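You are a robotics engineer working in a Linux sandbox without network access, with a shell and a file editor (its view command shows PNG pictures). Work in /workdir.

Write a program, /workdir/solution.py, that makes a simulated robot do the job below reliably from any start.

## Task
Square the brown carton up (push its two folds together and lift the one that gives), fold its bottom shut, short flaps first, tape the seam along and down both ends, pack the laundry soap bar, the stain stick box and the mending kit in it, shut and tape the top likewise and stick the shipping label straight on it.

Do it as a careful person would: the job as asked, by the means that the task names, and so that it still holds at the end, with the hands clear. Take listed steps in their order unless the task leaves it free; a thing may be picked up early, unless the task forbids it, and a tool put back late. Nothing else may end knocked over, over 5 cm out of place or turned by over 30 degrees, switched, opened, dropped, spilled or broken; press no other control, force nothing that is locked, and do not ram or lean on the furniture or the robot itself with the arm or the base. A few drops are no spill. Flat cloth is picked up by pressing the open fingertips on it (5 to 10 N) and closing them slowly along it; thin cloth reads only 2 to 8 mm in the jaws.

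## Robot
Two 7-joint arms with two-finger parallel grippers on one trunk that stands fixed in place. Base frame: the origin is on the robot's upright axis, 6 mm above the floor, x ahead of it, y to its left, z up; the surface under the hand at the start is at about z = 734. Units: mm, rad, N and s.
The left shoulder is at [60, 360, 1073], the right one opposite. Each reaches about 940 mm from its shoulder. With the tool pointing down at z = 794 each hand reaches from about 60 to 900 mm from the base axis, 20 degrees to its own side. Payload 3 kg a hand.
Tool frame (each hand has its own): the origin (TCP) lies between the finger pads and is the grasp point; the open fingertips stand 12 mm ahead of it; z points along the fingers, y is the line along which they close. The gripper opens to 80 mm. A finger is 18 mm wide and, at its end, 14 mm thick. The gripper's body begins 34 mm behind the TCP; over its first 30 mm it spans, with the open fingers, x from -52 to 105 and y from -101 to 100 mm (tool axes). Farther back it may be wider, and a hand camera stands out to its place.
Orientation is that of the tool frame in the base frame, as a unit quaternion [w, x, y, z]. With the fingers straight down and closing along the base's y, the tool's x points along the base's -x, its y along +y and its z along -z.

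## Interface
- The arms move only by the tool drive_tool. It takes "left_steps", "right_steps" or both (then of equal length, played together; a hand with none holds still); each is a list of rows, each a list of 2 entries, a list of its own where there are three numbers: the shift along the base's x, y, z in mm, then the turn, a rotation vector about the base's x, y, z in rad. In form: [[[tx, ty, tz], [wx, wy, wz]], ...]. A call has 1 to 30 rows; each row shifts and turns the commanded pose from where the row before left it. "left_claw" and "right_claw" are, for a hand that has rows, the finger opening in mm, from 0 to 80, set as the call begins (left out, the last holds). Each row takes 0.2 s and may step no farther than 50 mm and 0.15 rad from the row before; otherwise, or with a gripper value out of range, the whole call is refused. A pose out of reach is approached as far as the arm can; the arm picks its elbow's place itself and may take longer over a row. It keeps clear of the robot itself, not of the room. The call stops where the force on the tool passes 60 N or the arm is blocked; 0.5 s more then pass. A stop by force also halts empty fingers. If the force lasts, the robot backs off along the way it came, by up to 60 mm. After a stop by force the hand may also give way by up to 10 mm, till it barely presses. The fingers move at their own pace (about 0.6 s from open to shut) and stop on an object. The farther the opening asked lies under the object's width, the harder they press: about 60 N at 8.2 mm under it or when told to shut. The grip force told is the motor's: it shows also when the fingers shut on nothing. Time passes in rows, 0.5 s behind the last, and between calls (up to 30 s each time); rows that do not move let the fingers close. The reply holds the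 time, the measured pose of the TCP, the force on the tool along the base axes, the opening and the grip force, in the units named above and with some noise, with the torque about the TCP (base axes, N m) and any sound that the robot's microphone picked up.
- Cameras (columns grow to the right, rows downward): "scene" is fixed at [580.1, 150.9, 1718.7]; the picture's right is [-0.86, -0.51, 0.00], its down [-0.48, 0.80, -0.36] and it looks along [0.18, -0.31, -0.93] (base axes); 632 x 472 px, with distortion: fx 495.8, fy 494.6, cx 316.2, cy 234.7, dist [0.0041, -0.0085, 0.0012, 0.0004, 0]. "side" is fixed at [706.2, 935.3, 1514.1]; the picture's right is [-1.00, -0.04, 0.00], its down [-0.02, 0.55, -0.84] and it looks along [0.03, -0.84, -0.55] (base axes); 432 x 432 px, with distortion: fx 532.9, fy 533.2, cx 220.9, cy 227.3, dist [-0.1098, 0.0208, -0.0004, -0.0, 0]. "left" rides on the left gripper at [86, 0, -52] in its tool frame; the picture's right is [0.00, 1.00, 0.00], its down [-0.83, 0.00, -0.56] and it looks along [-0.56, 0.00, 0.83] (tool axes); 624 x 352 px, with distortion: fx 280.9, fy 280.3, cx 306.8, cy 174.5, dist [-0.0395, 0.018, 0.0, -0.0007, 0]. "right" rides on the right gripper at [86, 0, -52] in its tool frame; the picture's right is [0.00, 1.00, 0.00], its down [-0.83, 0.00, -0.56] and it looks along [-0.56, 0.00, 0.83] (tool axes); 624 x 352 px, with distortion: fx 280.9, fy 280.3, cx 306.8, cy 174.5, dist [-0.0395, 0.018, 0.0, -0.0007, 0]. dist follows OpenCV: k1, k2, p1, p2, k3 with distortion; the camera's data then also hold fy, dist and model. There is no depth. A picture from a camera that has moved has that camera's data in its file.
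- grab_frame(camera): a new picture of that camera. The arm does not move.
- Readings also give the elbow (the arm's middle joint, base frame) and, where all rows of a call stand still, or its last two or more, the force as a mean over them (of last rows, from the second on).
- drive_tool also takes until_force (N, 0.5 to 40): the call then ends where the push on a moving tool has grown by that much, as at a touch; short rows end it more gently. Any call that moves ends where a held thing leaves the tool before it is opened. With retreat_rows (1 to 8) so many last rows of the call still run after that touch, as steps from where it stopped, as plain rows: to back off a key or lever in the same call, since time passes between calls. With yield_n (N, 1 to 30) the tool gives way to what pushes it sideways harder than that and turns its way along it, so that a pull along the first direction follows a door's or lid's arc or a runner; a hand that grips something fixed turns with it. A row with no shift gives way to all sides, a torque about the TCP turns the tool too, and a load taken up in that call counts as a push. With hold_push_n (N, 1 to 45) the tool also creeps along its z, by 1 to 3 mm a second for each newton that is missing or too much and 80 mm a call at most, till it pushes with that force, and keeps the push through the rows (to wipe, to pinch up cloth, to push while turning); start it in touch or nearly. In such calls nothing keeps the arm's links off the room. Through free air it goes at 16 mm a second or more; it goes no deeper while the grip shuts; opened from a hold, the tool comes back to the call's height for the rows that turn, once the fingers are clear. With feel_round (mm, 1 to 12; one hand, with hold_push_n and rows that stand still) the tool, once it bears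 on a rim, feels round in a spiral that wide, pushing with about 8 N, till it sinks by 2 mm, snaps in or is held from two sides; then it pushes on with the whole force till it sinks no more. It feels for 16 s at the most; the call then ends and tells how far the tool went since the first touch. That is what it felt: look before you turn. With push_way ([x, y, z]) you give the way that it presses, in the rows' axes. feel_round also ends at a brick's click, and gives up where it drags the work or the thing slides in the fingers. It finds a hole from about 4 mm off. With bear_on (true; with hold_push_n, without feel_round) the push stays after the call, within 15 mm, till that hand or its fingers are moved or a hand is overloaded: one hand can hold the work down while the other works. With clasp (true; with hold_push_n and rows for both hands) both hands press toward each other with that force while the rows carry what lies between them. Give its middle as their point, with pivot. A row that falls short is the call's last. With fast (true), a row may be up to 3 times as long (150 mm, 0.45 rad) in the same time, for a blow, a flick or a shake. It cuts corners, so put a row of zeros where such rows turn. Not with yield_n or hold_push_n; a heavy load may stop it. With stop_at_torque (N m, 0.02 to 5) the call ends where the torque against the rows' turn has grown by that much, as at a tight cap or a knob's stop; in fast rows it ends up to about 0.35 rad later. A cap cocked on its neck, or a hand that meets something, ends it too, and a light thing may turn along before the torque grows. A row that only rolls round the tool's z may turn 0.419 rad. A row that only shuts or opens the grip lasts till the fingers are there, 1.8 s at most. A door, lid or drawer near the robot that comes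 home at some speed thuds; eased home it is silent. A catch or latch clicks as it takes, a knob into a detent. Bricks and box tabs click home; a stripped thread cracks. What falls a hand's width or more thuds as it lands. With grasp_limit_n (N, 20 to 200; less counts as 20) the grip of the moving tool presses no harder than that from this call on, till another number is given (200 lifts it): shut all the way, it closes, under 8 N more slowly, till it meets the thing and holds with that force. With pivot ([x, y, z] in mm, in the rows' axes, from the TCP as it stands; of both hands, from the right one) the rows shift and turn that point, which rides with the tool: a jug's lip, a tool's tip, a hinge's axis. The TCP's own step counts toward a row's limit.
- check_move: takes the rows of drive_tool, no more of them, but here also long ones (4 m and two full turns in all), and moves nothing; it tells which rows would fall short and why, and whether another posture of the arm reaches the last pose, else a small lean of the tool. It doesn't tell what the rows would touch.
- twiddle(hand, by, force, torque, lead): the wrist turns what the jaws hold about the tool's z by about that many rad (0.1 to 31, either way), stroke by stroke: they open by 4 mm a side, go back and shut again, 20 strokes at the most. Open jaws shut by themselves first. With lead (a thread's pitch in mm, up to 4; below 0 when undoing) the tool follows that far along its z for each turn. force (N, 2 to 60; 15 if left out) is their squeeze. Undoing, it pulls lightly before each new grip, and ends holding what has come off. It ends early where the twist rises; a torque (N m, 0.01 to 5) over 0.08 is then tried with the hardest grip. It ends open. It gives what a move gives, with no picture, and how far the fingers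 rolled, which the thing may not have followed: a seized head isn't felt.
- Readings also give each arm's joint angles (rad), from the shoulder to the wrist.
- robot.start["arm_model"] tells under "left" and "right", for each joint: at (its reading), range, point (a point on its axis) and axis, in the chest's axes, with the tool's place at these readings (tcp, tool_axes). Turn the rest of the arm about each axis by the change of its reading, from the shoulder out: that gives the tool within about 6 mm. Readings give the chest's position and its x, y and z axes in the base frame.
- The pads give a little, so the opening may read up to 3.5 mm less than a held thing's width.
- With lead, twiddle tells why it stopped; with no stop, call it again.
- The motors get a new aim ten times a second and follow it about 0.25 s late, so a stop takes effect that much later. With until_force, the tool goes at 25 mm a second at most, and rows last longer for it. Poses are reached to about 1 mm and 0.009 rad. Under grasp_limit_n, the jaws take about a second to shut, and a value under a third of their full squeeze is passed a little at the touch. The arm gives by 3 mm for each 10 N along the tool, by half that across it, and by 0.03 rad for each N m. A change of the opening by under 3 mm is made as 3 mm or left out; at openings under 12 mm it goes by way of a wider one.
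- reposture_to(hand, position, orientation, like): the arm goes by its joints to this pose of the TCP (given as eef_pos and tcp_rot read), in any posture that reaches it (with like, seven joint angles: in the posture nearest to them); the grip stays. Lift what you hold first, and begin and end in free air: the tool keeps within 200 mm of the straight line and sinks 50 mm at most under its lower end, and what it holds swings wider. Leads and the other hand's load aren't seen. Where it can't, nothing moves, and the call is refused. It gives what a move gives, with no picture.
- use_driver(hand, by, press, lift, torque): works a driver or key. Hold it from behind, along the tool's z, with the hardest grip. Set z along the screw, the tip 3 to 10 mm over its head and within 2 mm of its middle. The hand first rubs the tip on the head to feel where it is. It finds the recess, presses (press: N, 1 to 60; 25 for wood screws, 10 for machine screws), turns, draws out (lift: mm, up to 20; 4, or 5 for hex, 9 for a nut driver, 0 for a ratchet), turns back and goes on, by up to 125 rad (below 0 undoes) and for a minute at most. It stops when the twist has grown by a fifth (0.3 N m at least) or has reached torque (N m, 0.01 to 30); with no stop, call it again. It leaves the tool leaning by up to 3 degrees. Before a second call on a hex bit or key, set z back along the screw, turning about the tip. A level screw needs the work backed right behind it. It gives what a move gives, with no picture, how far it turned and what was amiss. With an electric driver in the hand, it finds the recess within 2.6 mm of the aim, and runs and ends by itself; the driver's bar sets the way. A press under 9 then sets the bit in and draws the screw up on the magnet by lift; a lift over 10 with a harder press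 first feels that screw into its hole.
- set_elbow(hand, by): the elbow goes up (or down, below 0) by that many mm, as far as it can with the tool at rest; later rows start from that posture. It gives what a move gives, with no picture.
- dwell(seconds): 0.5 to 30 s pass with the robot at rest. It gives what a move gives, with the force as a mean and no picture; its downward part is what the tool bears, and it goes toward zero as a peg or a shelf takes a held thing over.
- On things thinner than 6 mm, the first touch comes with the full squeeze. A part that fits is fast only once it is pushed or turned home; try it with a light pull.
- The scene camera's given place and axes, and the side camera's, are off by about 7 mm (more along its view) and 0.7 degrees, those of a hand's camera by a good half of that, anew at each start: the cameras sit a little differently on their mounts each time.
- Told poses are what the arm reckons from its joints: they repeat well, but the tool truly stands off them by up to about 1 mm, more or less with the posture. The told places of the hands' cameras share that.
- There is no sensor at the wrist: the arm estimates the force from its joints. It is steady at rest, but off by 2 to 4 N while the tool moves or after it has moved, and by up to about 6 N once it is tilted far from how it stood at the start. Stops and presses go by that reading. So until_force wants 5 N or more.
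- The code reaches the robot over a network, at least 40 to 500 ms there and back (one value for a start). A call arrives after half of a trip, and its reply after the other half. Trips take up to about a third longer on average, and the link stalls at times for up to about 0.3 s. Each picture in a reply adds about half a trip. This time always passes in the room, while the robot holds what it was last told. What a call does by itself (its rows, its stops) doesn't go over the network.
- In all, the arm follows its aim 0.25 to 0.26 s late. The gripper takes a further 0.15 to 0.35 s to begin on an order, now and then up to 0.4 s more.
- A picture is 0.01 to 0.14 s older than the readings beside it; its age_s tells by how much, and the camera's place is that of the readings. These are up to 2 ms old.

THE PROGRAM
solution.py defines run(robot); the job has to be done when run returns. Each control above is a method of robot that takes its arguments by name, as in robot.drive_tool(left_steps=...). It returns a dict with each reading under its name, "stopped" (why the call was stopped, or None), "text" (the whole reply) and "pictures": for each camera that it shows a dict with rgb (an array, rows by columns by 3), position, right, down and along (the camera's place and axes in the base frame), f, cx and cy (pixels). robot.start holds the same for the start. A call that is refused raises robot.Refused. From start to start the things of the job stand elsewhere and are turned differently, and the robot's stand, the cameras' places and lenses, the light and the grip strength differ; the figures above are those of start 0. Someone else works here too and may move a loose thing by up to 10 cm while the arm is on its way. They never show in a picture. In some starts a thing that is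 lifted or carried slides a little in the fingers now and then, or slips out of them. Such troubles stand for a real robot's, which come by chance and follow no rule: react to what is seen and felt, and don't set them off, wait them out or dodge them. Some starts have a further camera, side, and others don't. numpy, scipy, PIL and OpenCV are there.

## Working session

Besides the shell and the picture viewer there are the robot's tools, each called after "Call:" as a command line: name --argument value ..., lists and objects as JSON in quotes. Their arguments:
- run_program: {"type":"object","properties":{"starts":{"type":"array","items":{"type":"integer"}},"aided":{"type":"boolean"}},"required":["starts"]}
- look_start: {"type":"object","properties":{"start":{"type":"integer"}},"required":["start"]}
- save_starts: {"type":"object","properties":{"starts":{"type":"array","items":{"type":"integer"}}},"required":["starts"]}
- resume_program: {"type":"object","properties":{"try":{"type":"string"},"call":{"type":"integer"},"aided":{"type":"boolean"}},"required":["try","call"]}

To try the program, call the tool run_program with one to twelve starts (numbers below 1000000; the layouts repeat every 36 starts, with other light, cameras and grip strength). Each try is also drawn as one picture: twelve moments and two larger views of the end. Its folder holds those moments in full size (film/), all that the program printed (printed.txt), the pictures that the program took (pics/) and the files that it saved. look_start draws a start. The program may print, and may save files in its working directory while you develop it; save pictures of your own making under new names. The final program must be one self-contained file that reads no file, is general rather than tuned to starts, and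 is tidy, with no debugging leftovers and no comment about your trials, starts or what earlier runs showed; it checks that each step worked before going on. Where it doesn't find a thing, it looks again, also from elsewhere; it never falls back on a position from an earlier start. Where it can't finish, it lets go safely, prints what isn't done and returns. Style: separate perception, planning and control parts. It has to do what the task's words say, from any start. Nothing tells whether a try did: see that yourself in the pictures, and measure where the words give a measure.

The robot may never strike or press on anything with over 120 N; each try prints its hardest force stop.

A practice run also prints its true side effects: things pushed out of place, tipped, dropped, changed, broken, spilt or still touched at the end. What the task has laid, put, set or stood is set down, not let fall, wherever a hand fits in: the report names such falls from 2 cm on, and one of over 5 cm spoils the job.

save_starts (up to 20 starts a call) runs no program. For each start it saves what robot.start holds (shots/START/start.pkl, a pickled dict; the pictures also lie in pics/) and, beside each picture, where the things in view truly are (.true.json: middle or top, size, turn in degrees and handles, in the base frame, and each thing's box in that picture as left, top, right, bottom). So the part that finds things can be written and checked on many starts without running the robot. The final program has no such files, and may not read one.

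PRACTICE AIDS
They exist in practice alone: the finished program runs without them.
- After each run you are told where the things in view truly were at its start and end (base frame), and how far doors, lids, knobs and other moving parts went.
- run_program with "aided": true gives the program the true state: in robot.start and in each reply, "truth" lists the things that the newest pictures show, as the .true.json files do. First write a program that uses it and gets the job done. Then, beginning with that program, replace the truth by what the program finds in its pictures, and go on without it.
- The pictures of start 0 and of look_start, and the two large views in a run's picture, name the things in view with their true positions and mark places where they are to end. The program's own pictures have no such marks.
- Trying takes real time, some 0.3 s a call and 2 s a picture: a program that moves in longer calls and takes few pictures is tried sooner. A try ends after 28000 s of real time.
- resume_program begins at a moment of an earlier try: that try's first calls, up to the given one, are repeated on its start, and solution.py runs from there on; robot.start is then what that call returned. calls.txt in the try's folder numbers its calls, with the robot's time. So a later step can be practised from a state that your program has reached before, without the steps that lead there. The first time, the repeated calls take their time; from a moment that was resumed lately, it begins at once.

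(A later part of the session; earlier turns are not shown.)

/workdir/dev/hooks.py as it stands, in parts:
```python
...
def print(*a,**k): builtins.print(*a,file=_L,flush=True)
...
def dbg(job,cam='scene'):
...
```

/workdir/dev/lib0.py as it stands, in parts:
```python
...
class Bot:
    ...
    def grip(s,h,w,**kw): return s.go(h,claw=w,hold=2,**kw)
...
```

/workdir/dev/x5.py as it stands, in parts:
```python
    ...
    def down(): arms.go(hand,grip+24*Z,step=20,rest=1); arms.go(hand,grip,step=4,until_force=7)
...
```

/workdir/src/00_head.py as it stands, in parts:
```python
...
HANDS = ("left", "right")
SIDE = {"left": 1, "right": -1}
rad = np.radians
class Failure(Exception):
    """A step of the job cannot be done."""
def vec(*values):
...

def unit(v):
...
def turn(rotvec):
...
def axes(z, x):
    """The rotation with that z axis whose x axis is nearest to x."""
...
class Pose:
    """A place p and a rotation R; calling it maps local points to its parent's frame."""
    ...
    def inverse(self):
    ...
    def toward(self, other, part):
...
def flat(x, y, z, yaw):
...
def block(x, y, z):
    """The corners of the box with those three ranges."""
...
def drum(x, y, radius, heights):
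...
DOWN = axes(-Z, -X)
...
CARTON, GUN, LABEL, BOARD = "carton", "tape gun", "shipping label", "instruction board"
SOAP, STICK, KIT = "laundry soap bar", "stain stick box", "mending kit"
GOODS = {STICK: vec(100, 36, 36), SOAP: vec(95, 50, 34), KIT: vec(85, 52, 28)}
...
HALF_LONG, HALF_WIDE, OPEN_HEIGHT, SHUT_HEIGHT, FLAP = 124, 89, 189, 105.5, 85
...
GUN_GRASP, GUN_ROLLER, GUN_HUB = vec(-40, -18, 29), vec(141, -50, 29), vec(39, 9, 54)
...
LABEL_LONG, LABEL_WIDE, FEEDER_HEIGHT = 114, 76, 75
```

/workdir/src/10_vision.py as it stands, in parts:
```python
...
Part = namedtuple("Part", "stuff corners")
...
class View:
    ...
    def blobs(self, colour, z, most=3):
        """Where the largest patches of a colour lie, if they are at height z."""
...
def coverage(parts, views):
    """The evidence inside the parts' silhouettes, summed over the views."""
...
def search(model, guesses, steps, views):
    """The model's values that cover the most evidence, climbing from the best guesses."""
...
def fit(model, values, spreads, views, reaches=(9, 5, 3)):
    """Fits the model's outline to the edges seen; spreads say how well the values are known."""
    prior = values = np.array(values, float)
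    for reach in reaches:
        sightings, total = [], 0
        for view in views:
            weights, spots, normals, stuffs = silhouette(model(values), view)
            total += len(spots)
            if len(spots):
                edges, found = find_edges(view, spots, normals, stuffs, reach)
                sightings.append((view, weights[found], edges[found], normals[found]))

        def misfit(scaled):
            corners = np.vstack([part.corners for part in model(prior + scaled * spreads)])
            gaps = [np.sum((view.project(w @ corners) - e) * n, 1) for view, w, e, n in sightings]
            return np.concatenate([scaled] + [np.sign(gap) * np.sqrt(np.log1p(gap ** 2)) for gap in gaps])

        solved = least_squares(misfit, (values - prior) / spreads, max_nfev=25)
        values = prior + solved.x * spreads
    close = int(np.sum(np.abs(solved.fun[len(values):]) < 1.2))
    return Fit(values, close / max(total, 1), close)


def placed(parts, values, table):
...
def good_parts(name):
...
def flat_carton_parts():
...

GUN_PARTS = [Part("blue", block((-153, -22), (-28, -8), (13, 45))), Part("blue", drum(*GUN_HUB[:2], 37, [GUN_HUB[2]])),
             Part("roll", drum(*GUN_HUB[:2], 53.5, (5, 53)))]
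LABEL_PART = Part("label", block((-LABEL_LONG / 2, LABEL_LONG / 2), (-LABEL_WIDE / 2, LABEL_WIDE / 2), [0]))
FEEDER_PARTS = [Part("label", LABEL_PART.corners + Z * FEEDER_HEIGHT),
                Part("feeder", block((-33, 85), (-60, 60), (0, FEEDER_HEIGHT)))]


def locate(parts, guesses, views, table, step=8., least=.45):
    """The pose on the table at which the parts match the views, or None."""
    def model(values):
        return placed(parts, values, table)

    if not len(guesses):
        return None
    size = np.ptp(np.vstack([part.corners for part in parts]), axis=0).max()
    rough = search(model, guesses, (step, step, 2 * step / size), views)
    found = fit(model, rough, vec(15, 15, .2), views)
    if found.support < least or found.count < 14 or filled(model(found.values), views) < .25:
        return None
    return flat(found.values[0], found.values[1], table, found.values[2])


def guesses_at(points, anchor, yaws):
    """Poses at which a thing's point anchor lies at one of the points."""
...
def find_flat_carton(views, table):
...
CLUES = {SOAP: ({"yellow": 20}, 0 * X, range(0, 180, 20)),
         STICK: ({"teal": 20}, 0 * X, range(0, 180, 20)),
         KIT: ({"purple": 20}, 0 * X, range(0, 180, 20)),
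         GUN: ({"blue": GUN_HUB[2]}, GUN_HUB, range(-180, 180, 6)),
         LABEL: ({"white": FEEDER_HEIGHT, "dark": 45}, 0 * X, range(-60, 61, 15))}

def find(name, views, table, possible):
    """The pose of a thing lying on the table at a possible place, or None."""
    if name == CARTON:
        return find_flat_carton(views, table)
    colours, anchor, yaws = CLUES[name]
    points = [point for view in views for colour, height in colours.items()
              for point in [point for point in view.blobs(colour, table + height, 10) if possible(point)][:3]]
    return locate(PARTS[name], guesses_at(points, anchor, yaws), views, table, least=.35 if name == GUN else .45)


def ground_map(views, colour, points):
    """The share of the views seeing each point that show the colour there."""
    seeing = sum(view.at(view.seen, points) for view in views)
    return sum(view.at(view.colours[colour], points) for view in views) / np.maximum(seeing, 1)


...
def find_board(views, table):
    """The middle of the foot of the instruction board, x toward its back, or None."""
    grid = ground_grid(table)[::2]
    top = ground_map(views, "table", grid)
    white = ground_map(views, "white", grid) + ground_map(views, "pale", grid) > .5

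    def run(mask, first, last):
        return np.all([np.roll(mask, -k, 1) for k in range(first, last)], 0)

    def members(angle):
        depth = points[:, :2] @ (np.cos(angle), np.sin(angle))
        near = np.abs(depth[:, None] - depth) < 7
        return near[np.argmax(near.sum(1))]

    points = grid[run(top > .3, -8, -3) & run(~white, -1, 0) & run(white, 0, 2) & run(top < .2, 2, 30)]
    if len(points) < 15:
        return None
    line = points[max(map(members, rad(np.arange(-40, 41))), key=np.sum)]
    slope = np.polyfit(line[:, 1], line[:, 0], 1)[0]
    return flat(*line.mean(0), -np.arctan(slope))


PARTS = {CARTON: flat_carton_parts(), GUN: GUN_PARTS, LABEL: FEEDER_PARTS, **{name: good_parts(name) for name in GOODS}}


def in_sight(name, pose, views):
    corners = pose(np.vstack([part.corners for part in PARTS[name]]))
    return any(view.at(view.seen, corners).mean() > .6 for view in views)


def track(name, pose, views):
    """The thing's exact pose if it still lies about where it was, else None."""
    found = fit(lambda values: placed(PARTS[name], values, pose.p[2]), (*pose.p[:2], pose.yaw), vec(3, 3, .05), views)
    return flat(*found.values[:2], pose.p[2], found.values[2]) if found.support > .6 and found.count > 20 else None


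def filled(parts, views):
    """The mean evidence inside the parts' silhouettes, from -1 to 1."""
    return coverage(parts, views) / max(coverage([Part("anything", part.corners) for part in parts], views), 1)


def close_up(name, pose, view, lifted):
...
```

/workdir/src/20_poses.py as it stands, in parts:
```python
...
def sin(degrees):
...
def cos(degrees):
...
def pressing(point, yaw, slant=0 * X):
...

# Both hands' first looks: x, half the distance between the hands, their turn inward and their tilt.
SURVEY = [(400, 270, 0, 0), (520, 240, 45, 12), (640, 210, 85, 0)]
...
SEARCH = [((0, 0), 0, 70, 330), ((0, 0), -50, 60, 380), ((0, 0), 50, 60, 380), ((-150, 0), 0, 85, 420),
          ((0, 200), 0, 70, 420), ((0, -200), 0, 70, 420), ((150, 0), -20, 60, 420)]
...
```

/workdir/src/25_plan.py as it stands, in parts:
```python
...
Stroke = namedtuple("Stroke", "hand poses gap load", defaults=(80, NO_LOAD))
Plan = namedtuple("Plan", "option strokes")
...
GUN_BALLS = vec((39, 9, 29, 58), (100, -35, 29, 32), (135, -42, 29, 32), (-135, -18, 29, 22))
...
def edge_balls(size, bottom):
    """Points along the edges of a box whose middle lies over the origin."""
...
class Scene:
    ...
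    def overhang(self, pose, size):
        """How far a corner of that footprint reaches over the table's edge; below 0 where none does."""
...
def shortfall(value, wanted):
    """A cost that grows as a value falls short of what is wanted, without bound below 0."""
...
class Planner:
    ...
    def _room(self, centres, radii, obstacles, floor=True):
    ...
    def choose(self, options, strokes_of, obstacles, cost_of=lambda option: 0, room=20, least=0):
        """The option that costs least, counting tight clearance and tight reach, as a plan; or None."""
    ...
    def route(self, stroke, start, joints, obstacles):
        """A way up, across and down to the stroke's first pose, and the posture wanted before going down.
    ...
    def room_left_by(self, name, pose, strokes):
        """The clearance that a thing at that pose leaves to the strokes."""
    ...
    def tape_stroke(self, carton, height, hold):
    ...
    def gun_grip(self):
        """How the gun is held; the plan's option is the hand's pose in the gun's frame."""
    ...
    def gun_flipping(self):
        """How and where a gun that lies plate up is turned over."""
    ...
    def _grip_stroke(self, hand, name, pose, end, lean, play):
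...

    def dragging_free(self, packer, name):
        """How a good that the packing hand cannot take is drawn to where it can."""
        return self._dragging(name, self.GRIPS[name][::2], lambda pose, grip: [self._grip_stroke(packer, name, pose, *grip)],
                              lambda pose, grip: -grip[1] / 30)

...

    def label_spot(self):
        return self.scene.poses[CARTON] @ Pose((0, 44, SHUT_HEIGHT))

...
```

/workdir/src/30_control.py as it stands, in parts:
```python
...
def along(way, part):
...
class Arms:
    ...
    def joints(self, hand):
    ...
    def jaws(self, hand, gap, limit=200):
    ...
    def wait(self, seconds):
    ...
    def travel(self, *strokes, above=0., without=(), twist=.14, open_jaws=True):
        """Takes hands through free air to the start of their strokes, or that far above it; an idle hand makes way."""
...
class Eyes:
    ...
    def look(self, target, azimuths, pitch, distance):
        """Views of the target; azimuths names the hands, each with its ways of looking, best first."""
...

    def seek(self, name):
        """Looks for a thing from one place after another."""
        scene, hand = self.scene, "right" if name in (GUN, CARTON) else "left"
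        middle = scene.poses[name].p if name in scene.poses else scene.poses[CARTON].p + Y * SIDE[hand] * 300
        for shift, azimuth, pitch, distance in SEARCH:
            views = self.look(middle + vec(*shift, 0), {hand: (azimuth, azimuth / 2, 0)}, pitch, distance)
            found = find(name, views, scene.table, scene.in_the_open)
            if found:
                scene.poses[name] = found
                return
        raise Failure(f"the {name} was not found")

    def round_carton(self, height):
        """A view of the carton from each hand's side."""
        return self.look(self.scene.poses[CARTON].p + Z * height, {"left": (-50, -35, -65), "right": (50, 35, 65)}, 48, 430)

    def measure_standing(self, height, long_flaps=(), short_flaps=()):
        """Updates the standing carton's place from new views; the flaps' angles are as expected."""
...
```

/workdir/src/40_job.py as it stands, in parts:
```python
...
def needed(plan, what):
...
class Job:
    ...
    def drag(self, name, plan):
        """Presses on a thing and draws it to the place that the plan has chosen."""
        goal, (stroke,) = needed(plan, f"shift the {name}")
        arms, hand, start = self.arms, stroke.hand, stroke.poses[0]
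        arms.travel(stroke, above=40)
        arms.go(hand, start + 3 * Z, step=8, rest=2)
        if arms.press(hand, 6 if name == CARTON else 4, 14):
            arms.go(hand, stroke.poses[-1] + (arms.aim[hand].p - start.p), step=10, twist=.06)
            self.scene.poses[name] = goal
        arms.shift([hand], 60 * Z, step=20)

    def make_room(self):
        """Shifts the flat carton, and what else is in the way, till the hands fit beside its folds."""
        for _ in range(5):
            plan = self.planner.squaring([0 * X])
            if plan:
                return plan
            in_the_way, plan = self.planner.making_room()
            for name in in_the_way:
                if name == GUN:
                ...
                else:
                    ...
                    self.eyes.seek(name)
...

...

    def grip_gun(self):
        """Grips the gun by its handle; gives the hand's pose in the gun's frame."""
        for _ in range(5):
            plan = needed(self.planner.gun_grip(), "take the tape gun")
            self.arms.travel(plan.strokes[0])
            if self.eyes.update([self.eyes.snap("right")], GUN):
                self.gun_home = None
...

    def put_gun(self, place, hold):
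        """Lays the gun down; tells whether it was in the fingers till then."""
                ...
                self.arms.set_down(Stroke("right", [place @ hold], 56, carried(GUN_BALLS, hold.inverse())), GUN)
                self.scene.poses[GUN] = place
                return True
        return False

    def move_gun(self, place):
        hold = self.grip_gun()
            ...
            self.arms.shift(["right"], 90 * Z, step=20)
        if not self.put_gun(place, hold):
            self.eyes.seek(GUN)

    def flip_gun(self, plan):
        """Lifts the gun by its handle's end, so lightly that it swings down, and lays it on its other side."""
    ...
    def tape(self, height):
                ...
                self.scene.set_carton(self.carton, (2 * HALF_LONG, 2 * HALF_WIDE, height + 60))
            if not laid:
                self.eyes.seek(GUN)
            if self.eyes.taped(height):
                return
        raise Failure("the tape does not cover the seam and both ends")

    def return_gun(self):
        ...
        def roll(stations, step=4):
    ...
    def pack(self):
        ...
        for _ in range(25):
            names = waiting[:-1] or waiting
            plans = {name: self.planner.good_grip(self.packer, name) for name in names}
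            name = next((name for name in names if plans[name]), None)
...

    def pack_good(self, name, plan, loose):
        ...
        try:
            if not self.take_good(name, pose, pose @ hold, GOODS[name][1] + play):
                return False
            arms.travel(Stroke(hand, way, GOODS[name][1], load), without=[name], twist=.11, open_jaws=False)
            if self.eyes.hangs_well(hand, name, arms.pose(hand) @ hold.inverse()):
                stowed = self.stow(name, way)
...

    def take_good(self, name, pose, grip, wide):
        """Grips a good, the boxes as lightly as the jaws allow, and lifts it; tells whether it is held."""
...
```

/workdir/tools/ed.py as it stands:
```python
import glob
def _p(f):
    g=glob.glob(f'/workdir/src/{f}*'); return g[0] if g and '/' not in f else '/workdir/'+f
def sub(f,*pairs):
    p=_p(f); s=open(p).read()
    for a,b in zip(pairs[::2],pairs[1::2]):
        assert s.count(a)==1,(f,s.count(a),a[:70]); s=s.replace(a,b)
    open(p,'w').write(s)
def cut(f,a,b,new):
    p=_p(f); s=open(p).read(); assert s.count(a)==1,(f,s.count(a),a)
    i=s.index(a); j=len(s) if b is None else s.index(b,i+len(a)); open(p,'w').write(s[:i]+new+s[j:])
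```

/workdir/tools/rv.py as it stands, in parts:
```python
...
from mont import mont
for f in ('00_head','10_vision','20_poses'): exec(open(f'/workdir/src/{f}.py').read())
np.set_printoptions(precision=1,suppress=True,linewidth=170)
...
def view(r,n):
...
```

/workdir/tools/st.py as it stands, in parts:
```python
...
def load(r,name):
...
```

Call:
resume_program --try "063_start11" --call 111 --aided true

```text
start 11: the program ran to its end; ended at 370 s after 24 calls; force stops 0; side effects: none; picture: runs/066_start11/film.png
truly, at the start (base frame, mm): brown carton middle [604.0, -43.0, 746.0], turned -86.0 degrees; laundry soap bar middle [576.0, 127.0, 761.0], turned -13.0 degrees; brown carton inside top [559.0, -46.0, 833.0], turned -86.0 degrees; stain stick box middle [504.0, 231.0, 762.0], turned 4.0 degrees; mending kit middle [605.0, 246.0, 758.0], turned 79.0 degrees; shipping label middle [716.0, 220.0, 819.0], turned -86.0 degrees; brown carton back bottom flap middle [522.0, -219.0, 756.0], turned to 0.0 degrees (shut 90.0, open 0.0); brown carton back wall middle [616.0, -213.0, 756.0], turned to 178.0 degrees (shut 90.0, open 0.0); brown carton front bottom flap middle [510.0, -50.0, 746.0], turned to 0.0 degrees (shut 90.0, open 0.0); brown carton right bottom flap middle [528.0, -254.0, 749.0], turned to -0.0 degrees (shut 90.0, open 0.0); brown carton left bottom flap middle [512.0, -14.0, 753.0], turned to 0.0 degrees (shut 90.0, open 0.0); label feeder middle [742.0, 222.0, 782.0], turned -86.0 degrees; brown carton right wall middle [618.0, -248.0, 749.0], turned to 2.0 degrees (shut 90.0, open 0.0); brown carton left wall middle [601.0, -8.0, 753.0], turned to 2.0 degrees (shut 90.0, open 0.0); brown carton back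 top flap middle [709.0, -206.0, 756.0], turned to 0.0 degrees (shut 90.0, open 0.0); brown carton right top flap middle [708.0, -241.0, 749.0], turned to -0.0 degrees (shut 90.0, open 0.0)
truly, at the end (base frame, mm): brown carton middle [680.0, -222.0, 881.0], turned -10.0 degrees; laundry soap bar middle [576.0, 127.0, 761.0], turned -13.0 degrees; brown carton inside top [696.0, -137.0, 925.0], turned -10.0 degrees; stain stick box middle [504.0, 231.0, 762.0], turned 4.0 degrees; mending kit middle [605.0, 246.0, 758.0], turned 79.0 degrees; shipping label middle [716.0, 220.0, 819.0], turned -86.0 degrees; blue tape gun middle [662.0, -635.0, 772.0], turned -40.0 degrees
truly, parts that move: brown carton back bottom flap turns from 90 (shut) to 0 (open) degrees: 0 at the start, 0 to 53.4 on the way, 53.4 at the end; brown carton back wall turns from 90 (shut) to 0 (open) degrees: 178 at the start, 88.2 to 178 on the way, 88.2 at the end; brown carton front bottom flap turns from 90 (shut) to 0 (open) degrees: 0 at the start, 0 to 53.4 on the way, 53.4 at the end; brown carton right bottom flap turns from 90 (shut) to 0 (open) degrees: -0 at the start, -0 to 90.9 on the way, 90.9 at the end; brown carton left bottom flap turns from 90 (shut) to 0 (open) degrees: 0 at the start, 0 to 90.8 on the way, 90.8 at the end; brown carton right wall turns from 90 (shut) to 0 (open) degrees: 2 at the start, 2 to 2 on the way, 2 at the end; brown carton left wall turns from 90 (shut) to 0 (open) degrees: 2 at the start, 2 to 91.8 on the way, 91.8 at the end; brown carton back top flap turns from 90 (shut) to 0 (open) degrees: 0 at the start, 0 to 1.2 on the way, 1.2 at the end
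ALL DONE sim 370s real 45s
```

```bash
cd /workdir && grep "GUN\|FAIL\|!!\|PLAN\|flip_gun" $(./last)/log.txt | cut -c1-200; ./py tools/mont.py /tmp/m.png 2 1 $(ls $(./last)/v*.png | tail -3)
```

```text
PLAN (675.0,-600.0,-40.0 -1 0)
[113] 316s travel<flip_gun  |l 380,460,1075 F3,-1,-0 g80.2 q-0.2,-0.7,-0.1,2.7,-0.1,1.1,-0.2 |r 528,-527,845 F1,1,-1 g55.9 q-0.1,0.3,-0.2,2.4,0.1,0.5,-0.7
[114] 319s flip_gun<_x  |r 528,-526,774 F0,-2,0 g55.9 q-0.2,0.5,-0.1,2.4,0.2,0.3,-0.7
[115] 323s jaws<flip_gun  |r 528,-526,774 F1,-1,1 g22.0/18.9 q-0.2,0.5,-0.1,2.4,0.2,0.3,-0.7
[116] 328s flip_gun<_x  |r 694,-485,1096 F3,0,-6 g22.0/19.0 q-0.0,0.3,-0.2,1.6,0.1,1.2,-0.5
[118] 336s travel<flip_gun  |r 782,-714,1096 F0,-0,-3 g22.0/19.6 q-0.4,0.5,-0.1,1.6,-0.3,0.4,-2.6
[119] 343s flip_gun<_x  |r 608,-570,931 F1,-1,-1 g22.0/19.0 q-0.2,0.2,-0.2,2.3,-0.4,0.2,-2.4
[120] 347s flip_gun<_x  |r 558,-527,777 F0,2,3 g22.0/19.0 q-0.4,0.5,0.0,2.3,-0.1,0.3,-2.7
[121] 348s jaws<flip_gun  |r 557,-527,776 F-0,-1,1 g55.9 q-0.4,0.5,0.0,2.3,-0.1,0.3,-2.7
[122] 350s flip_gun<_x  |r 557,-527,846 F0,-0,-1 g55.9 q-0.4,0.3,0.1,2.4,-0.1,0.4,-2.7
GUN ([662.0, -635.0, 772.0], -40.0, 176)
```

View /tmp/m.png

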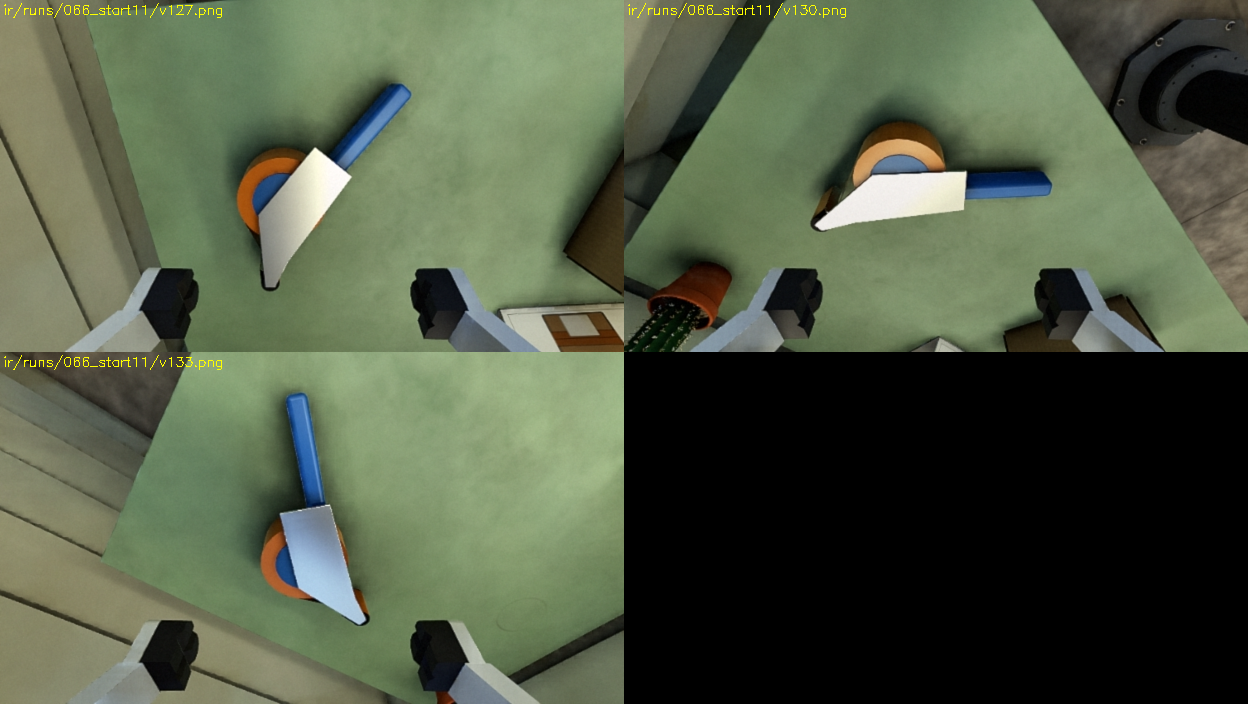

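```bash
cd /workdir && ./py - <<'E'
from ed import *
sub('10_vision','''def locate(parts, guesses, views, table, step=8., least=.45):''','''PARTS = {CARTON: flat_carton_parts(), GUN: GUN_PARTS, LABEL: FEEDER_PARTS, **{name: good_parts(name) for name in GOODS}}


def lying(down, parts):
    """How a thing rests on the table with that direction of its own pointing down, and its parts as they then lie."""
    rotation = axes(-down, Z if down[0] == 1 else X).T
    lie = Pose(-Z * min((part.corners @ rotation[2]).min() for part in parts), rotation)
    return lie, [Part(part.stuff, lie(part.corners)) for part in parts]


# The ways in which a thing may lie after a fall. The gun: on its back, on its roller, or with its plate hiding most of the roll.
FALLEN = {SOAP: [lying(Y, PARTS[SOAP]), lying(X, PARTS[SOAP])],
          KIT: [lying(Y, PARTS[KIT]), lying(X, PARTS[KIT])],
          STICK: [lying(X, PARTS[STICK])],
          GUN: [lying(vec(-.362, .932, 0), [GUN_HANDLE, GUN_ROLL]), lying(vec(-.117, -.993, 0), [GUN_HANDLE, GUN_ROLL]),
                lying(vec(-.06, 0, 1), [GUN_HANDLE, Part("roll", GUN_ROLL.corners[GUN_ROLL.corners[:, 1] > 15])])]}


def locate(parts, guesses, views, table, step=8., least=.45):''',
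'''GUN_PARTS = [Part("blue", block((-153, -22), (-28, -8), (13, 45))), Part("blue", drum(*GUN_HUB[:2], 37, [GUN_HUB[2]])),
             Part("roll", drum(*GUN_HUB[:2], 53.5, (5, 53)))]
''','''GUN_HANDLE = Part("blue", block((-153, -22), (-28, -8), (13, 45)))
GUN_ROLL = Part("roll", drum(*GUN_HUB[:2], 53.5, (5, 53)))
GUN_PARTS = [GUN_HANDLE, GUN_ROLL, Part("blue", drum(*GUN_HUB[:2], 37, [GUN_HUB[2]]))]
''',
'''                Part("feeder", block((-33, 85), (-60, 60), (0, FEEDER_HEIGHT)))]


PARTS''','''                Part("feeder", block((-33, 85), (-60, 60), (0, FEEDER_HEIGHT)))]
PARTS''',
'''    return flat(*line.mean(0), -np.arctan(slope))


PARTS = {CARTON: flat_carton_parts(), GUN: GUN_PARTS, LABEL: FEEDER_PARTS, **{name: good_parts(name) for name in GOODS}}
''','''    return flat(*line.mean(0), -np.arctan(slope))
''')
cut('10_vision','def find(name, views, table, possible):','def ground_map','''def sightings(views, colour, z, possible):
    """The possible places, at height z, of each view's largest patches of a colour."""
    return [point for view in views for point in list(filter(possible, view.blobs(colour, z, 10)))[:3]]


def find(name, views, table, possible):
    """The pose of a thing lying as usual on the table at a possible place, or None."""
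    if name == CARTON:
        return find_flat_carton(views, table)
    colours, anchor, yaws = CLUES[name]
    points = [point for colour, height in colours.items() for point in sightings(views, colour, table + height, possible)]
    return locate(PARTS[name], guesses_at(points, anchor, yaws), views, table, least=.35 if name == GUN else .45)


def find_fallen(name, views, table, possible):
    """The pose of a thing that may lie on any of its faces, or None."""
    def score(pose, parts):
        return coverage([Part(part.stuff, pose(part.corners)) for part in parts], views)

    usual = find(name, views, table, possible)
    found = [(1.04 * score(usual, PARTS[name]), usual)] if usual else []
    for lie, parts in FALLEN.get(name, ()):
        middle = parts[0].corners.mean(0)
        points = sightings(views, *CLUES[name][0], table + middle[2], possible)
        pose = locate(parts, guesses_at(points, middle, CLUES[name][2]), views, table, least=.3)
        if pose:
            found.append((score(pose, parts), pose @ lie))
    return max(found, key=lambda entry: entry[0])[1] if found else None


''')
sub('10_vision','''        sightings, total = [], 0''','''        matches, total = [], 0''','sightings.append((view','matches.append((view','for view, w, e, n in sightings]','for view, w, e, n in matches]')
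cut('30_control','    def seek(self, name):','    def round_carton','''    def seek(self, name):
        """Looks for a thing from one place after another; one that may have fallen is then looked at from more sides."""
        scene, hand = self.scene, "right" if name in (GUN, CARTON) else "left"
        middle = scene.poses[name].p if name in scene.poses else scene.poses[CARTON].p + Y * SIDE[hand] * 300
        for shift, azimuth, pitch, distance in SEARCH:
            views = self.look(vec(*middle[:2] + shift, scene.table), {hand: (azimuth, azimuth / 2, 0)}, pitch, distance)
            found = find_fallen(name, views, scene.table, scene.in_the_open)
            if found and name in FALLEN:
                for side in (1, -1):
                    views += self.look(found.p, {hand: side * vec(60, 40, 80, 20)}, 52, 330)
                found = find_fallen(name, views, scene.table, scene.in_the_open)
            if found:
                scene.poses[name] = found
                return
        raise Failure(f"the {name} was not found")

''')
sub('20_poses','''# Both hands' first looks''','''def toppling(top, way, yaw, slant):
    """The fingertips sweep through the top of a thing that stands on a narrow face."""
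    return [pressing(top + reach * way, yaw, slant) for reach in (-62, 22)]


# Both hands' first looks''')
cut('25_plan','    def dragging_free(self, packer, name):','    def label_spot','''    def toppling(self, name):
        """How a thing that stands on a narrow face is pushed over, if possible onto its usual one."""
        pose = self.scene.poses[name]
        middle, reach = (pose(*GUN_HUB[:2], GUN_GRASP[2]), 36) if name == GUN else (pose(Z * GOODS[name] / 2), None)
        top = middle + Z * (reach or middle[2] - self.scene.table - 9)
        obstacles = self.scene.obstacles(name)
        costs = {side: (name == GUN and side < 0) + max(50 - self._room(middle - 75 * side * pose.R.T[2:], 0, obstacles), 0) / 15
                 for side in (1, -1)}

        def strokes_of(option):
            side, hand, yaw, lean = option
            return [Stroke(hand, toppling(top, -side * pose.R[:, 2], yaw, self._slant(hand, top, lean)), 14)]

        return self.choose(itertools.product(costs, HANDS, range(-90, 91, 30), (0, 20, 40)), strokes_of, obstacles,
                           lambda o: costs[o[0]] + o[3] / 60)

    def _slant(self, hand, point, lean):
        """The slant by which a hand that points down at a point leans back toward its shoulder."""
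        return np.tan(rad(lean)) * unit((point - self.arms[hand].points[1]) * (1, 1, 0))

    def dragging_free(self, packer, name):
        """How a good that the packing hand cannot take is drawn to where it can."""
        return self._dragging(name, self.GRIPS[name][::2], lambda pose, grip: [self._grip_stroke(packer, name, pose, *grip)],
                              lambda pose, grip: -grip[1] / 30)

    def dragging_gun(self):
        """How a gun that cannot be taken where it has fallen is drawn to where both ends of its handle can."""
        def strokes_there(gun, _):
            ends = [Pose(gun(GUN_GRASP + X * x), turn(Z * gun.yaw) @ DOWN) for x in (25, -120)]
            return [Stroke("right", [end + shift for end in ends for shift in (25 * end.R[:, 1], -25 * end.R[:, 1])])]

        return self._dragging(GUN, [None], strokes_there, lambda gun, _: abs(gun.yaw) / 2)

    def dragging_aside(self, name, strokes):
        """How a good is drawn out of the way of the strokes."""
        return self._dragging(name, [None], lambda pose, _: [],
                              lambda pose, _: shortfall(self.room_left_by(name, pose, strokes) - 12, 10))

    def _dragging(self, name, variants, strokes_there, cost_there):
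        """The thing is drawn straight if that will do, else turned on its way; at last it may nudge the goods along."""
        pose = self.scene.poses[name]
        if name == GUN:
            size, outline, spots = vec(200, 120, 56), GUN_BALLS - (0, 0, 0, 18), [20]
        else:
            size, outline, spots = GOODS[name], edge_balls(GOODS[name] * (1, 1, 0), 10), (0, -24, 24)

        def strokes_of(option):
            goal, variant = option
            return [Stroke(None, [pose.toward(goal, part) for part in np.linspace(.2, 1, 5)], load=outline)] + strokes_there(goal, variant)

        def cost_of(option):
            goal, variant = option
            return np.linalg.norm(goal.p - pose.p) / 80 + cost_there(goal, variant) + shortfall(-self.scene.overhang(goal, size), 15)

        def press_of(option):
            hand, yaw, lean, off = option
            spot = vec(*pose(X * off)[:2], self.scene.table + size[2])
            press = pose.inverse() @ pressing(spot, yaw, self._slant(hand, spot, lean))
            return [Stroke(hand, [pose.toward(plan.option[0], part) @ press for part in (0, .5, 1)], 14)]

        places = [pose.p + length * vec(cos(way), sin(way), 0) for length in range(30, 271, 30) for way in range(0, 360, 15)]
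        presses = list(itertools.product(HANDS, range(-180, 180, 20), (0, 13), spots))
        for without, turns in itertools.product(([name], [name, *GOODS]), ([0], [-.7, .7])):
            goals = [Pose(place, turn(Z * angle) @ pose.R) for place in places for angle in turns]
            obstacles = self.scene.obstacles(*without)
            plan = self.choose(itertools.product(goals, variants), strokes_of, obstacles, cost_of, room=18)
            press = plan and self.choose(presses, press_of, obstacles, lambda o: abs(o[1]) / 300 + o[2] / 10 + abs(o[3]) / 30)
            if press:
                return Plan(plan.option[0], press.strokes)
        return None

''')
sub('25_plan','''        middle, reach = (pose(*GUN_HUB[:2], GUN_GRASP[2]), 36) if name == GUN else (pose(Z * GOODS[name] / 2), None)
        top = middle + Z * (reach or middle[2] - self.scene.table - 9)''','''        middle = pose(*GUN_HUB[:2], GUN_GRASP[2]) if name == GUN else pose(Z * GOODS[name] / 2)
        top = middle + .66 * Z * (middle[2] - self.scene.table)''',
'max(50 - self._room(middle - 75 * side * pose.R.T[2:], 0, obstacles), 0)','max(50 - self._room(middle - 75 * side * pose.R.T[2:], 0, obstacles, False), 0)')
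sub('40_job','''        if arms.press(hand, 6 if name == CARTON else 4, 14):''','''        if arms.press(hand, {CARTON: 6, GUN: 12}.get(name, 4), 14):''',
'''    def make_room(self):''','''    def recover(self, name):
        """Finds a thing that has fallen or got away, and lays it on its usual face again."""
        for _ in range(7):
            self.eyes.seek(name)
            upright = self.scene.poses[name].R[2, 2]
            if upright > .5:
                return
            if upright > -.5:
                stroke = needed(self.planner.toppling(name), f"lay the {name} flat").strokes[0]
                self.arms.travel(stroke, above=70)
                self.arms.go(stroke.hand, *stroke.poses, stroke.poses[-1] + 70 * Z, step=12)
            elif plan := self.planner.gun_flipping():
                self.flip_gun(plan)
            else:
                self.drag(GUN, self.planner.dragging_gun())
        raise Failure(f"the {name} could not be laid flat")

    def make_room(self):''',
'''            plan = needed(self.planner.gun_grip(), "take the tape gun")
            self.arms.travel(plan.strokes[0])
''','''            plan = self.free_gun()
            self.arms.travel(plan.strokes[0])
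''',
'''    def grip_gun(self):''','''    def free_gun(self):
        """Draws the gun into the open if it cannot be gripped where it lies; gives the plan of the grip."""
        for _ in range(4):
            if plan := self.planner.gun_grip():
                return plan
            self.drag(GUN, self.planner.dragging_gun())
            self.recover(GUN)
        raise Failure("the tape gun cannot be reached")

    def grip_gun(self):''',
'''                self.scene.poses[GUN] = place
                return True
        return False
''','''                self.scene.poses[GUN] = place
                return True
        self.scene.poses[GUN] = flat(*self.arms.pose("right").p[:2], self.scene.table, place.yaw)
        return False
''',
'''        if not self.put_gun(place, hold):
            self.eyes.seek(GUN)''','''        if not self.put_gun(place, hold):
            self.recover(GUN)''',
'''            if not laid:
                self.eyes.seek(GUN)
''','''            if not laid:
                self.recover(GUN)
                self.free_gun()
''')
E
cat dev/trace.txt; cat > tools/tg.py <<'E'
from rv import *
import sys,time,glob
def go(run,ns,name):
    vs=[view(run,n) for n in ns]; vs=[v[0] if isinstance(v,tuple) else v for v in vs]
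    import st; sc,P=st.load(run,f'v{ns[0]:03d}')
    for sel in [[v] for v in vs]+[vs]:
        t=time.time(); p=find_fallen(name,sel,sc.table,sc.in_the_open); print(len(sel),p and (p(0,0,29).round(),round(np.degrees(p.yaw)),p.R[2].round(2)),f'{time.time()-t:.1f}s')
if __name__=='__main__':
    go('064_start0',[136,139,142],GUN); go('066_start11',[127,130,133],GUN)
E
./py tools/tg.py
```

```text
find track calibrate fit_tube fit_standing making_room standing_up flipping taping_place packing_place good_grip labelling _touch_table
short_flap_angle


tape_cover smoothing

held_label laid_label steadying_beside
1 None 0.4s
1 None 0.4s
1 (array([ 896., -360.,  780.]), -83, array([0.12, 0.99, 0.  ])) 0.3s
3 None 1.1s
1 (array([ 660., -635.,  770.]), -40, array([ 0.06,  0.  , -1.  ])) 0.4s
1 (array([ 659., -635.,  770.]), -40, array([ 0.06,  0.  , -1.  ])) 0.4s
1 (array([ 660., -635.,  770.]), -40, array([ 0.06,  0.  , -1.  ])) 0.3s
3 (array([ 660., -635.,  770.]), -40, array([ 0.06,  0.  , -1.  ])) 1.4s
```

```bash
cd /workdir && grep -n "def draw" -A8 tools/rv.py; cat > /tmp/t.py <<'E'
from rv import *
import st
run='064_start0'; ns=[136,139,142]
vs=[view(run,n) for n in ns]; vs=[v[0] if isinstance(v,tuple) else v for v in vs]; sc,P=st.load(run,'v136')
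for lie,parts in FALLEN[GUN]:
    middle=parts[0].corners.mean(0); pts=sightings(vs,'blue',sc.table+middle[2],sc.in_the_open)
    model=lambda v: placed(parts,v,sc.table)
    r=search(model,guesses_at(pts,middle,range(-180,180,6)),(8,8,.06),vs); f=fit(model,r,vec(15,15,.2),vs)
    print(lie.p,lie.R[2],np.round(pts),r,f,filled(model(f.values),vs),coverage(model(f.values),vs),[filled([p],vs) for p in model(f.values)])
lie,parts=FALLEN[GUN][0]
for x in (851,909): m=placed(parts,(x,-362,rad(-89)),sc.table); print(coverage(m,vs),[filled([p],vs) for p in m])
E
./py /tmp/t.py
```

```text
13:def draw(v,models,im=None):
14-    if im is None: im=img(v)
15-    for parts in models:
16-        w,s,n,st=silhouette(parts,v)
17-        for p in s: cv2.circle(im,tuple(np.int32(p*8)),6,(0,0,255),-1,cv2.LINE_AA,3)
18-    return im
19-def at(parts,P): return [Part(p.stuff,P(p.corners)) for p in parts]
[ 0.    0.   47.94] [ 0.36 -0.93 -0.  ] [[ 880. -275.  768.]
 [ 880. -274.  768.]
 [ 879. -272.  768.]] [ 801.86 -190.96    2.63] Fit(values=array([ 802.39, -192.44,    2.65]), support=0.1320754716981132, count=35) 0.614448232994047 19822.09999638796 [-0.17815058917515475, 0.9716720631583]
[ 0.    0.   45.71] [ 0.12  0.99 -0.  ] [[ 890. -270.  752.]
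 [ 886. -261.  752.]
 [ 886. -274.  752.]] [ 772.59 -245.01    2.71] Fit(values=array([ 771.86, -244.98,    2.72]), support=0.1037037037037037, count=28) 0.5836059177397279 19447.499996840954 [-0.3373552593169213, 0.9808029789342531]
[ 0.    0.   54.08] [ 0.06 -0.   -1.  ] [[ 889. -271.  754.]
 [ 885. -263.  754.]
 [ 885. -274.  754.]] [ 785.26 -223.88    2.89] Fit(values=array([ 786.53, -198.82,    2.66]), support=0.060240963855421686, count=15) 0.3620835090301953 6867.999999284744 [-0.36242067089755214, 0.9923107254815402]
7435.999972105026 [0.524685679239497, 0.11492589311367964]
-1406.0000770092001 [-1.0, 0.38708818579971255]
```

```bash
cd /workdir && ./py - <<'E'
from ed import *
cut('10_vision','def find_fallen(','def ground_map','''def find_fallen(name, views, table, possible):
    """The pose of a thing that may lie on any of its faces, or None. Its first part gives the place, all parts the face."""
    colour, = CLUES[name][0]
    found = [(.55, None)]
    for lie, parts in [(Pose(0 * X), PARTS[name])] + FALLEN[name]:
        def climb(points, yaws):
            return search(lambda values: placed(parts[:1], values, table), guesses_at(points, middle, yaws), (8, 8, .1), views)

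        middle = parts[0].corners.mean(0)
        points = sightings(views, colour, table + middle[2], possible)
        if points:
            x, y, yaw = climb(points, range(0, 360, 10))
            for end in (0, 180) if name == GUN else [0]:
                rough = climb([flat(x, y, table, yaw)(middle)], [np.degrees(yaw) + end])
                values, support, count = fit(lambda values: placed(parts, values, table), rough, vec(8, 8, .1), views)
                score = support + .5 * filled(placed(parts[:1], values, table), views) + .05 * (parts is PARTS[name])
                found.append((score * (count > 14), flat(*values[:2], table, values[2]) @ lie))
    return max(found, key=lambda entry: entry[0])[1]


''')
sub('30_control','''            found = find_fallen(name, views, scene.table, scene.in_the_open)
            if found and''','''            found = (find_fallen if name in FALLEN else find)(name, views, scene.table, scene.in_the_open)
            if found and''')
E
cat > tools/tg.py <<'E'
from rv import *
import rv,sys,time,glob,re,st
src=open('/workdir/src/10_vision.py').read(); i=src.index('def find_fallen'); j=src.index('def ground_map')
exec(src[i:j].replace('    return max(found','    global SC; SC=np.round([f[0] for f in found[1:]],2)\n    return max(found'))
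def go(run,ns,name,single=True):
    vs=[view(run,n) for n in ns]; vs=[v[0] if isinstance(v,tuple) else v for v in vs]
    sc,P=st.load(run,'state1' if ns[0]<14 else f'v{ns[0]:03d}')
    for sel in [[v] for v in vs]*single+[vs]:
        t=time.time(); p=find_fallen(name,sel,sc.table,sc.in_the_open); print(run,name[:5],len(sel),p and (p(0,0,29).round(),round(np.degrees(p.yaw)),p.R[2].round(1)),SC,f'{time.time()-t:.1f}s')
if __name__=='__main__':
    go('064_start0',[136,139,142],GUN); go('066_start11',[127,130,133],GUN)
    for s in (0,3,4,7,8,9):
        for n in (GUN,*GOODS): go(f'063_start{s}',[4,8,12] if n==GUN else [3,7,11],n,False)
E
./py tools/tg.py | sed 's/array//g'
```

```text
064_start0 tape  1 (([ 879., -360.,  782.]), -88, ([ 0.4, -0.9,  0. ])) [0.5  0.53 0.62 0.36 0.59 0.5  0.54 0.61] 0.2s
064_start0 tape  1 (([ 879., -361.,  782.]), -88, ([ 0.4, -0.9,  0. ])) [0.34 0.46 0.66 0.   0.3  0.   0.32 0.53] 0.3s
064_start0 tape  1 (([ 882., -361.,  782.]), -88, ([ 0.4, -0.9,  0. ])) [0.82 0.83 0.99 0.66 0.92 0.85 0.74 0.78] 0.3s
064_start0 tape  3 (([ 881., -361.,  782.]), -89, ([ 0.4, -0.9,  0. ])) [0.54 0.53 0.79 0.37 0.57 0.43 0.54 0.52] 0.7s
066_start11 tape  1 (([ 660., -635.,  770.]), -40, ([ 0.1,  0. , -1. ])) [0.8  0.77 0.37 0.4  0.4  0.38 0.77 1.08] 0.2s
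066_start11 tape  1 (([ 659., -635.,  770.]), -40, ([ 0.1,  0. , -1. ])) [0.52 0.6  0.56 0.31 0.43 0.49 0.93 0.67] 0.3s
066_start11 tape  1 (([ 660., -635.,  770.]), -40, ([ 0.1,  0. , -1. ])) [1.04 0.8  0.56 0.36 0.39 0.45 1.16 1.15] 0.3s
066_start11 tape  3 (([ 660., -635.,  770.]), -40, ([ 0.1,  0. , -1. ])) [0.5  0.48 0.32 0.29 0.38 0.43 1.06 0.78] 0.7s
063_start0 tape  3 (([ 753., -562.,  763.]), 13, ([0., 0., 1.])) [0.76 1.25 0.42 0.46 0.51 0.49 0.82 0.93] 0.6s
063_start0 stain 3 (([664., 138., 763.]), 12, ([0., 0., 1.])) [0.89 0.52] 0.2s
063_start0 laund 3 (([653.,  43., 763.]), 6, ([0., 0., 1.])) [1.11 0.78 0.75] 0.3s
063_start0 mendi 3 (([776.,  78., 763.]), 60, ([0., 0., 1.])) [0.85 0.68 0.48] 0.3s
063_start3 tape  3 (([ 900., -540.,  760.]), 39, ([0., 0., 1.])) [0.8  1.12 0.54 0.4  0.77 0.77 0.87 0.87] 0.7s
063_start3 stain 3 (([638.,  33., 760.]), 0, ([0., 0., 1.])) [0.77 0.3 ] 0.2s
063_start3 laund 3 (([764.,  35., 760.]), -1, ([0., 0., 1.])) [1.27 0.66 0.84] 0.3s
063_start3 mendi 3 (([708., 128., 760.]), 125, ([0., 0., 1.])) [1.37 0.8  0.  ] 0.3s
063_start4 tape  3 (([ 751., -649.,  776.]), 22, ([0., 0., 1.])) [0.81 1.22 0.53 0.44 0.57 0.63 0.95 0.8 ] 0.6s
063_start4 stain 3 (([547.,  96., 776.]), 159, ([0., 0., 1.])) [ 0.59 -0.  ] 0.2s
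063_start4 laund 3 (([570., -12., 776.]), 160, ([0., 0., 1.])) [0.83 0.81 0.59] 0.3s
063_start4 mendi 3 (([654., 114., 776.]), 87, ([0., 0., 1.])) [1.07 0.64 0.4 ] 0.2s
063_start7 tape  3 (([ 600., -583.,  763.]), 6, ([0., 0., 1.])) [0.82 1.01 0.42 0.47 0.51 0.56 0.91 0.81] 0.7s
063_start7 stain 3 (([526.,  73., 763.]), 174, ([0., 0., 1.])) [0.89 0.32] 0.2s
063_start7 laund 3 (([470.,  -5., 763.]), 158, ([0., 0., 1.])) [1.4  0.8  0.71] 0.4s
063_start7 mendi 3 (([614., -27., 763.]), 155, ([0., 0., 1.])) [1.17 0.67 0.71] 0.3s
063_start8 tape  3 (([ 659., -538.,  768.]), 20, ([0., 0., 1.])) [1.15 0.91 0.64 0.47 0.66 0.65 1.05 1.02] 0.7s
063_start8 stain 3 (([498., 190., 768.]), 61, ([0., 0., 1.])) [1.11 0.52] 0.2s
063_start8 laund 3 (([604.,  76., 768.]), -7, ([0., 0., 1.])) [1.19 0.85 0.63] 0.4s
063_start8 mendi 3 (([593., 180., 768.]), 90, ([0., 0., 1.])) [1.08 0.82 0.56] 0.2s
063_start9 tape  3 (([ 763., -697.,  772.]), 25, ([0., 0., 1.])) [0.72 1.13 0.7  0.47 0.68 0.69 0.88 1.  ] 0.6s
063_start9 stain 3 (([625.,  49., 772.]), -6, ([0., 0., 1.])) [0.68 0.39] 0.2s
063_start9 laund 3 (([637., -47., 772.]), 124, ([0., 0., 1.])) [1.02 0.66 0.43] 0.3s
063_start9 mendi 3 (([740., -22., 772.]), 98, ([0., 0., 1.])) [0.94 0.65 0.7 ] 0.3s
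```

```bash
cd /workdir && ./py - <<'E'
from ed import *
cut('40_job','    def recover(self, name):','    def make_room','''    def lay_flat(self, name):
        """Lays a thing that has fallen on its usual face again."""
        for _ in range(7):
            upright = self.scene.poses[name].R[2, 2]
            if upright > .5:
                return
            if upright > -.5:
                stroke = needed(self.planner.toppling(name), f"lay the {name} flat").strokes[0]
                self.arms.travel(stroke, above=70)
                self.arms.go(stroke.hand, *stroke.poses, stroke.poses[-1] + 70 * Z, step=12)
            elif plan := self.planner.gun_flipping():
                self.flip_gun(plan)
            else:
                self.drag(GUN, self.planner.dragging_gun())
            self.eyes.seek(name)
        raise Failure(f"the {name} could not be laid flat")

''')
sub('40_job','''            if plan := self.planner.gun_grip():
                return plan
            self.drag(GUN, self.planner.dragging_gun())
            self.recover(GUN)
''','''            self.lay_flat(GUN)
            if plan := self.planner.gun_grip():
                return plan
            self.drag(GUN, self.planner.dragging_gun())
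            self.eyes.seek(GUN)
''','''        if not self.put_gun(place, hold):
            self.recover(GUN)''','''        if not self.put_gun(place, hold):
            self.eyes.seek(GUN)
            self.free_gun()''','''                self.recover(GUN)
''','''                self.eyes.seek(GUN)
''','''            names = waiting[:-1] or waiting
''','''            for name in waiting:
                self.lay_flat(name)
            names = waiting[:-1] or waiting
''','''            if not self.take_good(name, pose, pose @ hold, GOODS[name][1] + play):
                return False
''','''            if not self.take_good(name, pose, pose @ hold, GOODS[name][1] + play):
                self.eyes.seek(name)
                return False
''')
E
echo "find_fallen toppling gun_flipping dragging_gun" >> dev/trace.txt; python3 --version
cat > dev/g3.py <<'E'
def _x(job):
    arms,eyes,sc=job.arms,job.eyes,job.scene
    def tr(w): 
        g=dbg(job).get('blue tape gun') or dbg(job,'right').get('blue tape gun'); print('GUN',w,g and (g['centre'],g['yaw'],g.get('tilt')),'| est',sc.poses[GUN](0,0,29).round(),sc.poses[GUN].R[2].round(1)); return g
    for part in PARTS_:
        hold=job.grip_gun(); arms.shift(['right'],90*Z,step=20)
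        st=job.planner.tape_stroke(job.carton,OPEN_HEIGHT,hold)
        way,_=job.planner.route(st,arms.aim['right'],arms.joints('right'),arms.obstacles(['right'],[GUN]))
        if part<=1: arms.go('right',*[along(way,t) for t in np.linspace(0,part,20)],twist=.11)
        else:
            arms.travel(st,without=[GUN],twist=.11,open_jaws=False); arms.go('right',*st.poses[:int(part)],step=25)
        with contextlib.suppress(Slipped): arms.jaws('right',60)
        arms.wait(2); job.put_gun(job.gun_home,hold); tr(f'dropped {part}')
        eyes.seek(GUN); tr('sought'); job.free_gun(); tr('freed'); job.return_gun(); tr('home')
Job.steps=lambda s:[('x',lambda:_x(s))]*6
PARTS_=(.5,.7,1,.85,3,.6,1,4)
E
./build from=063_start11:5 last=5 extra=dev/g3.py
```

```text
Python 3.13.15
resume 063_start11 call 111
```

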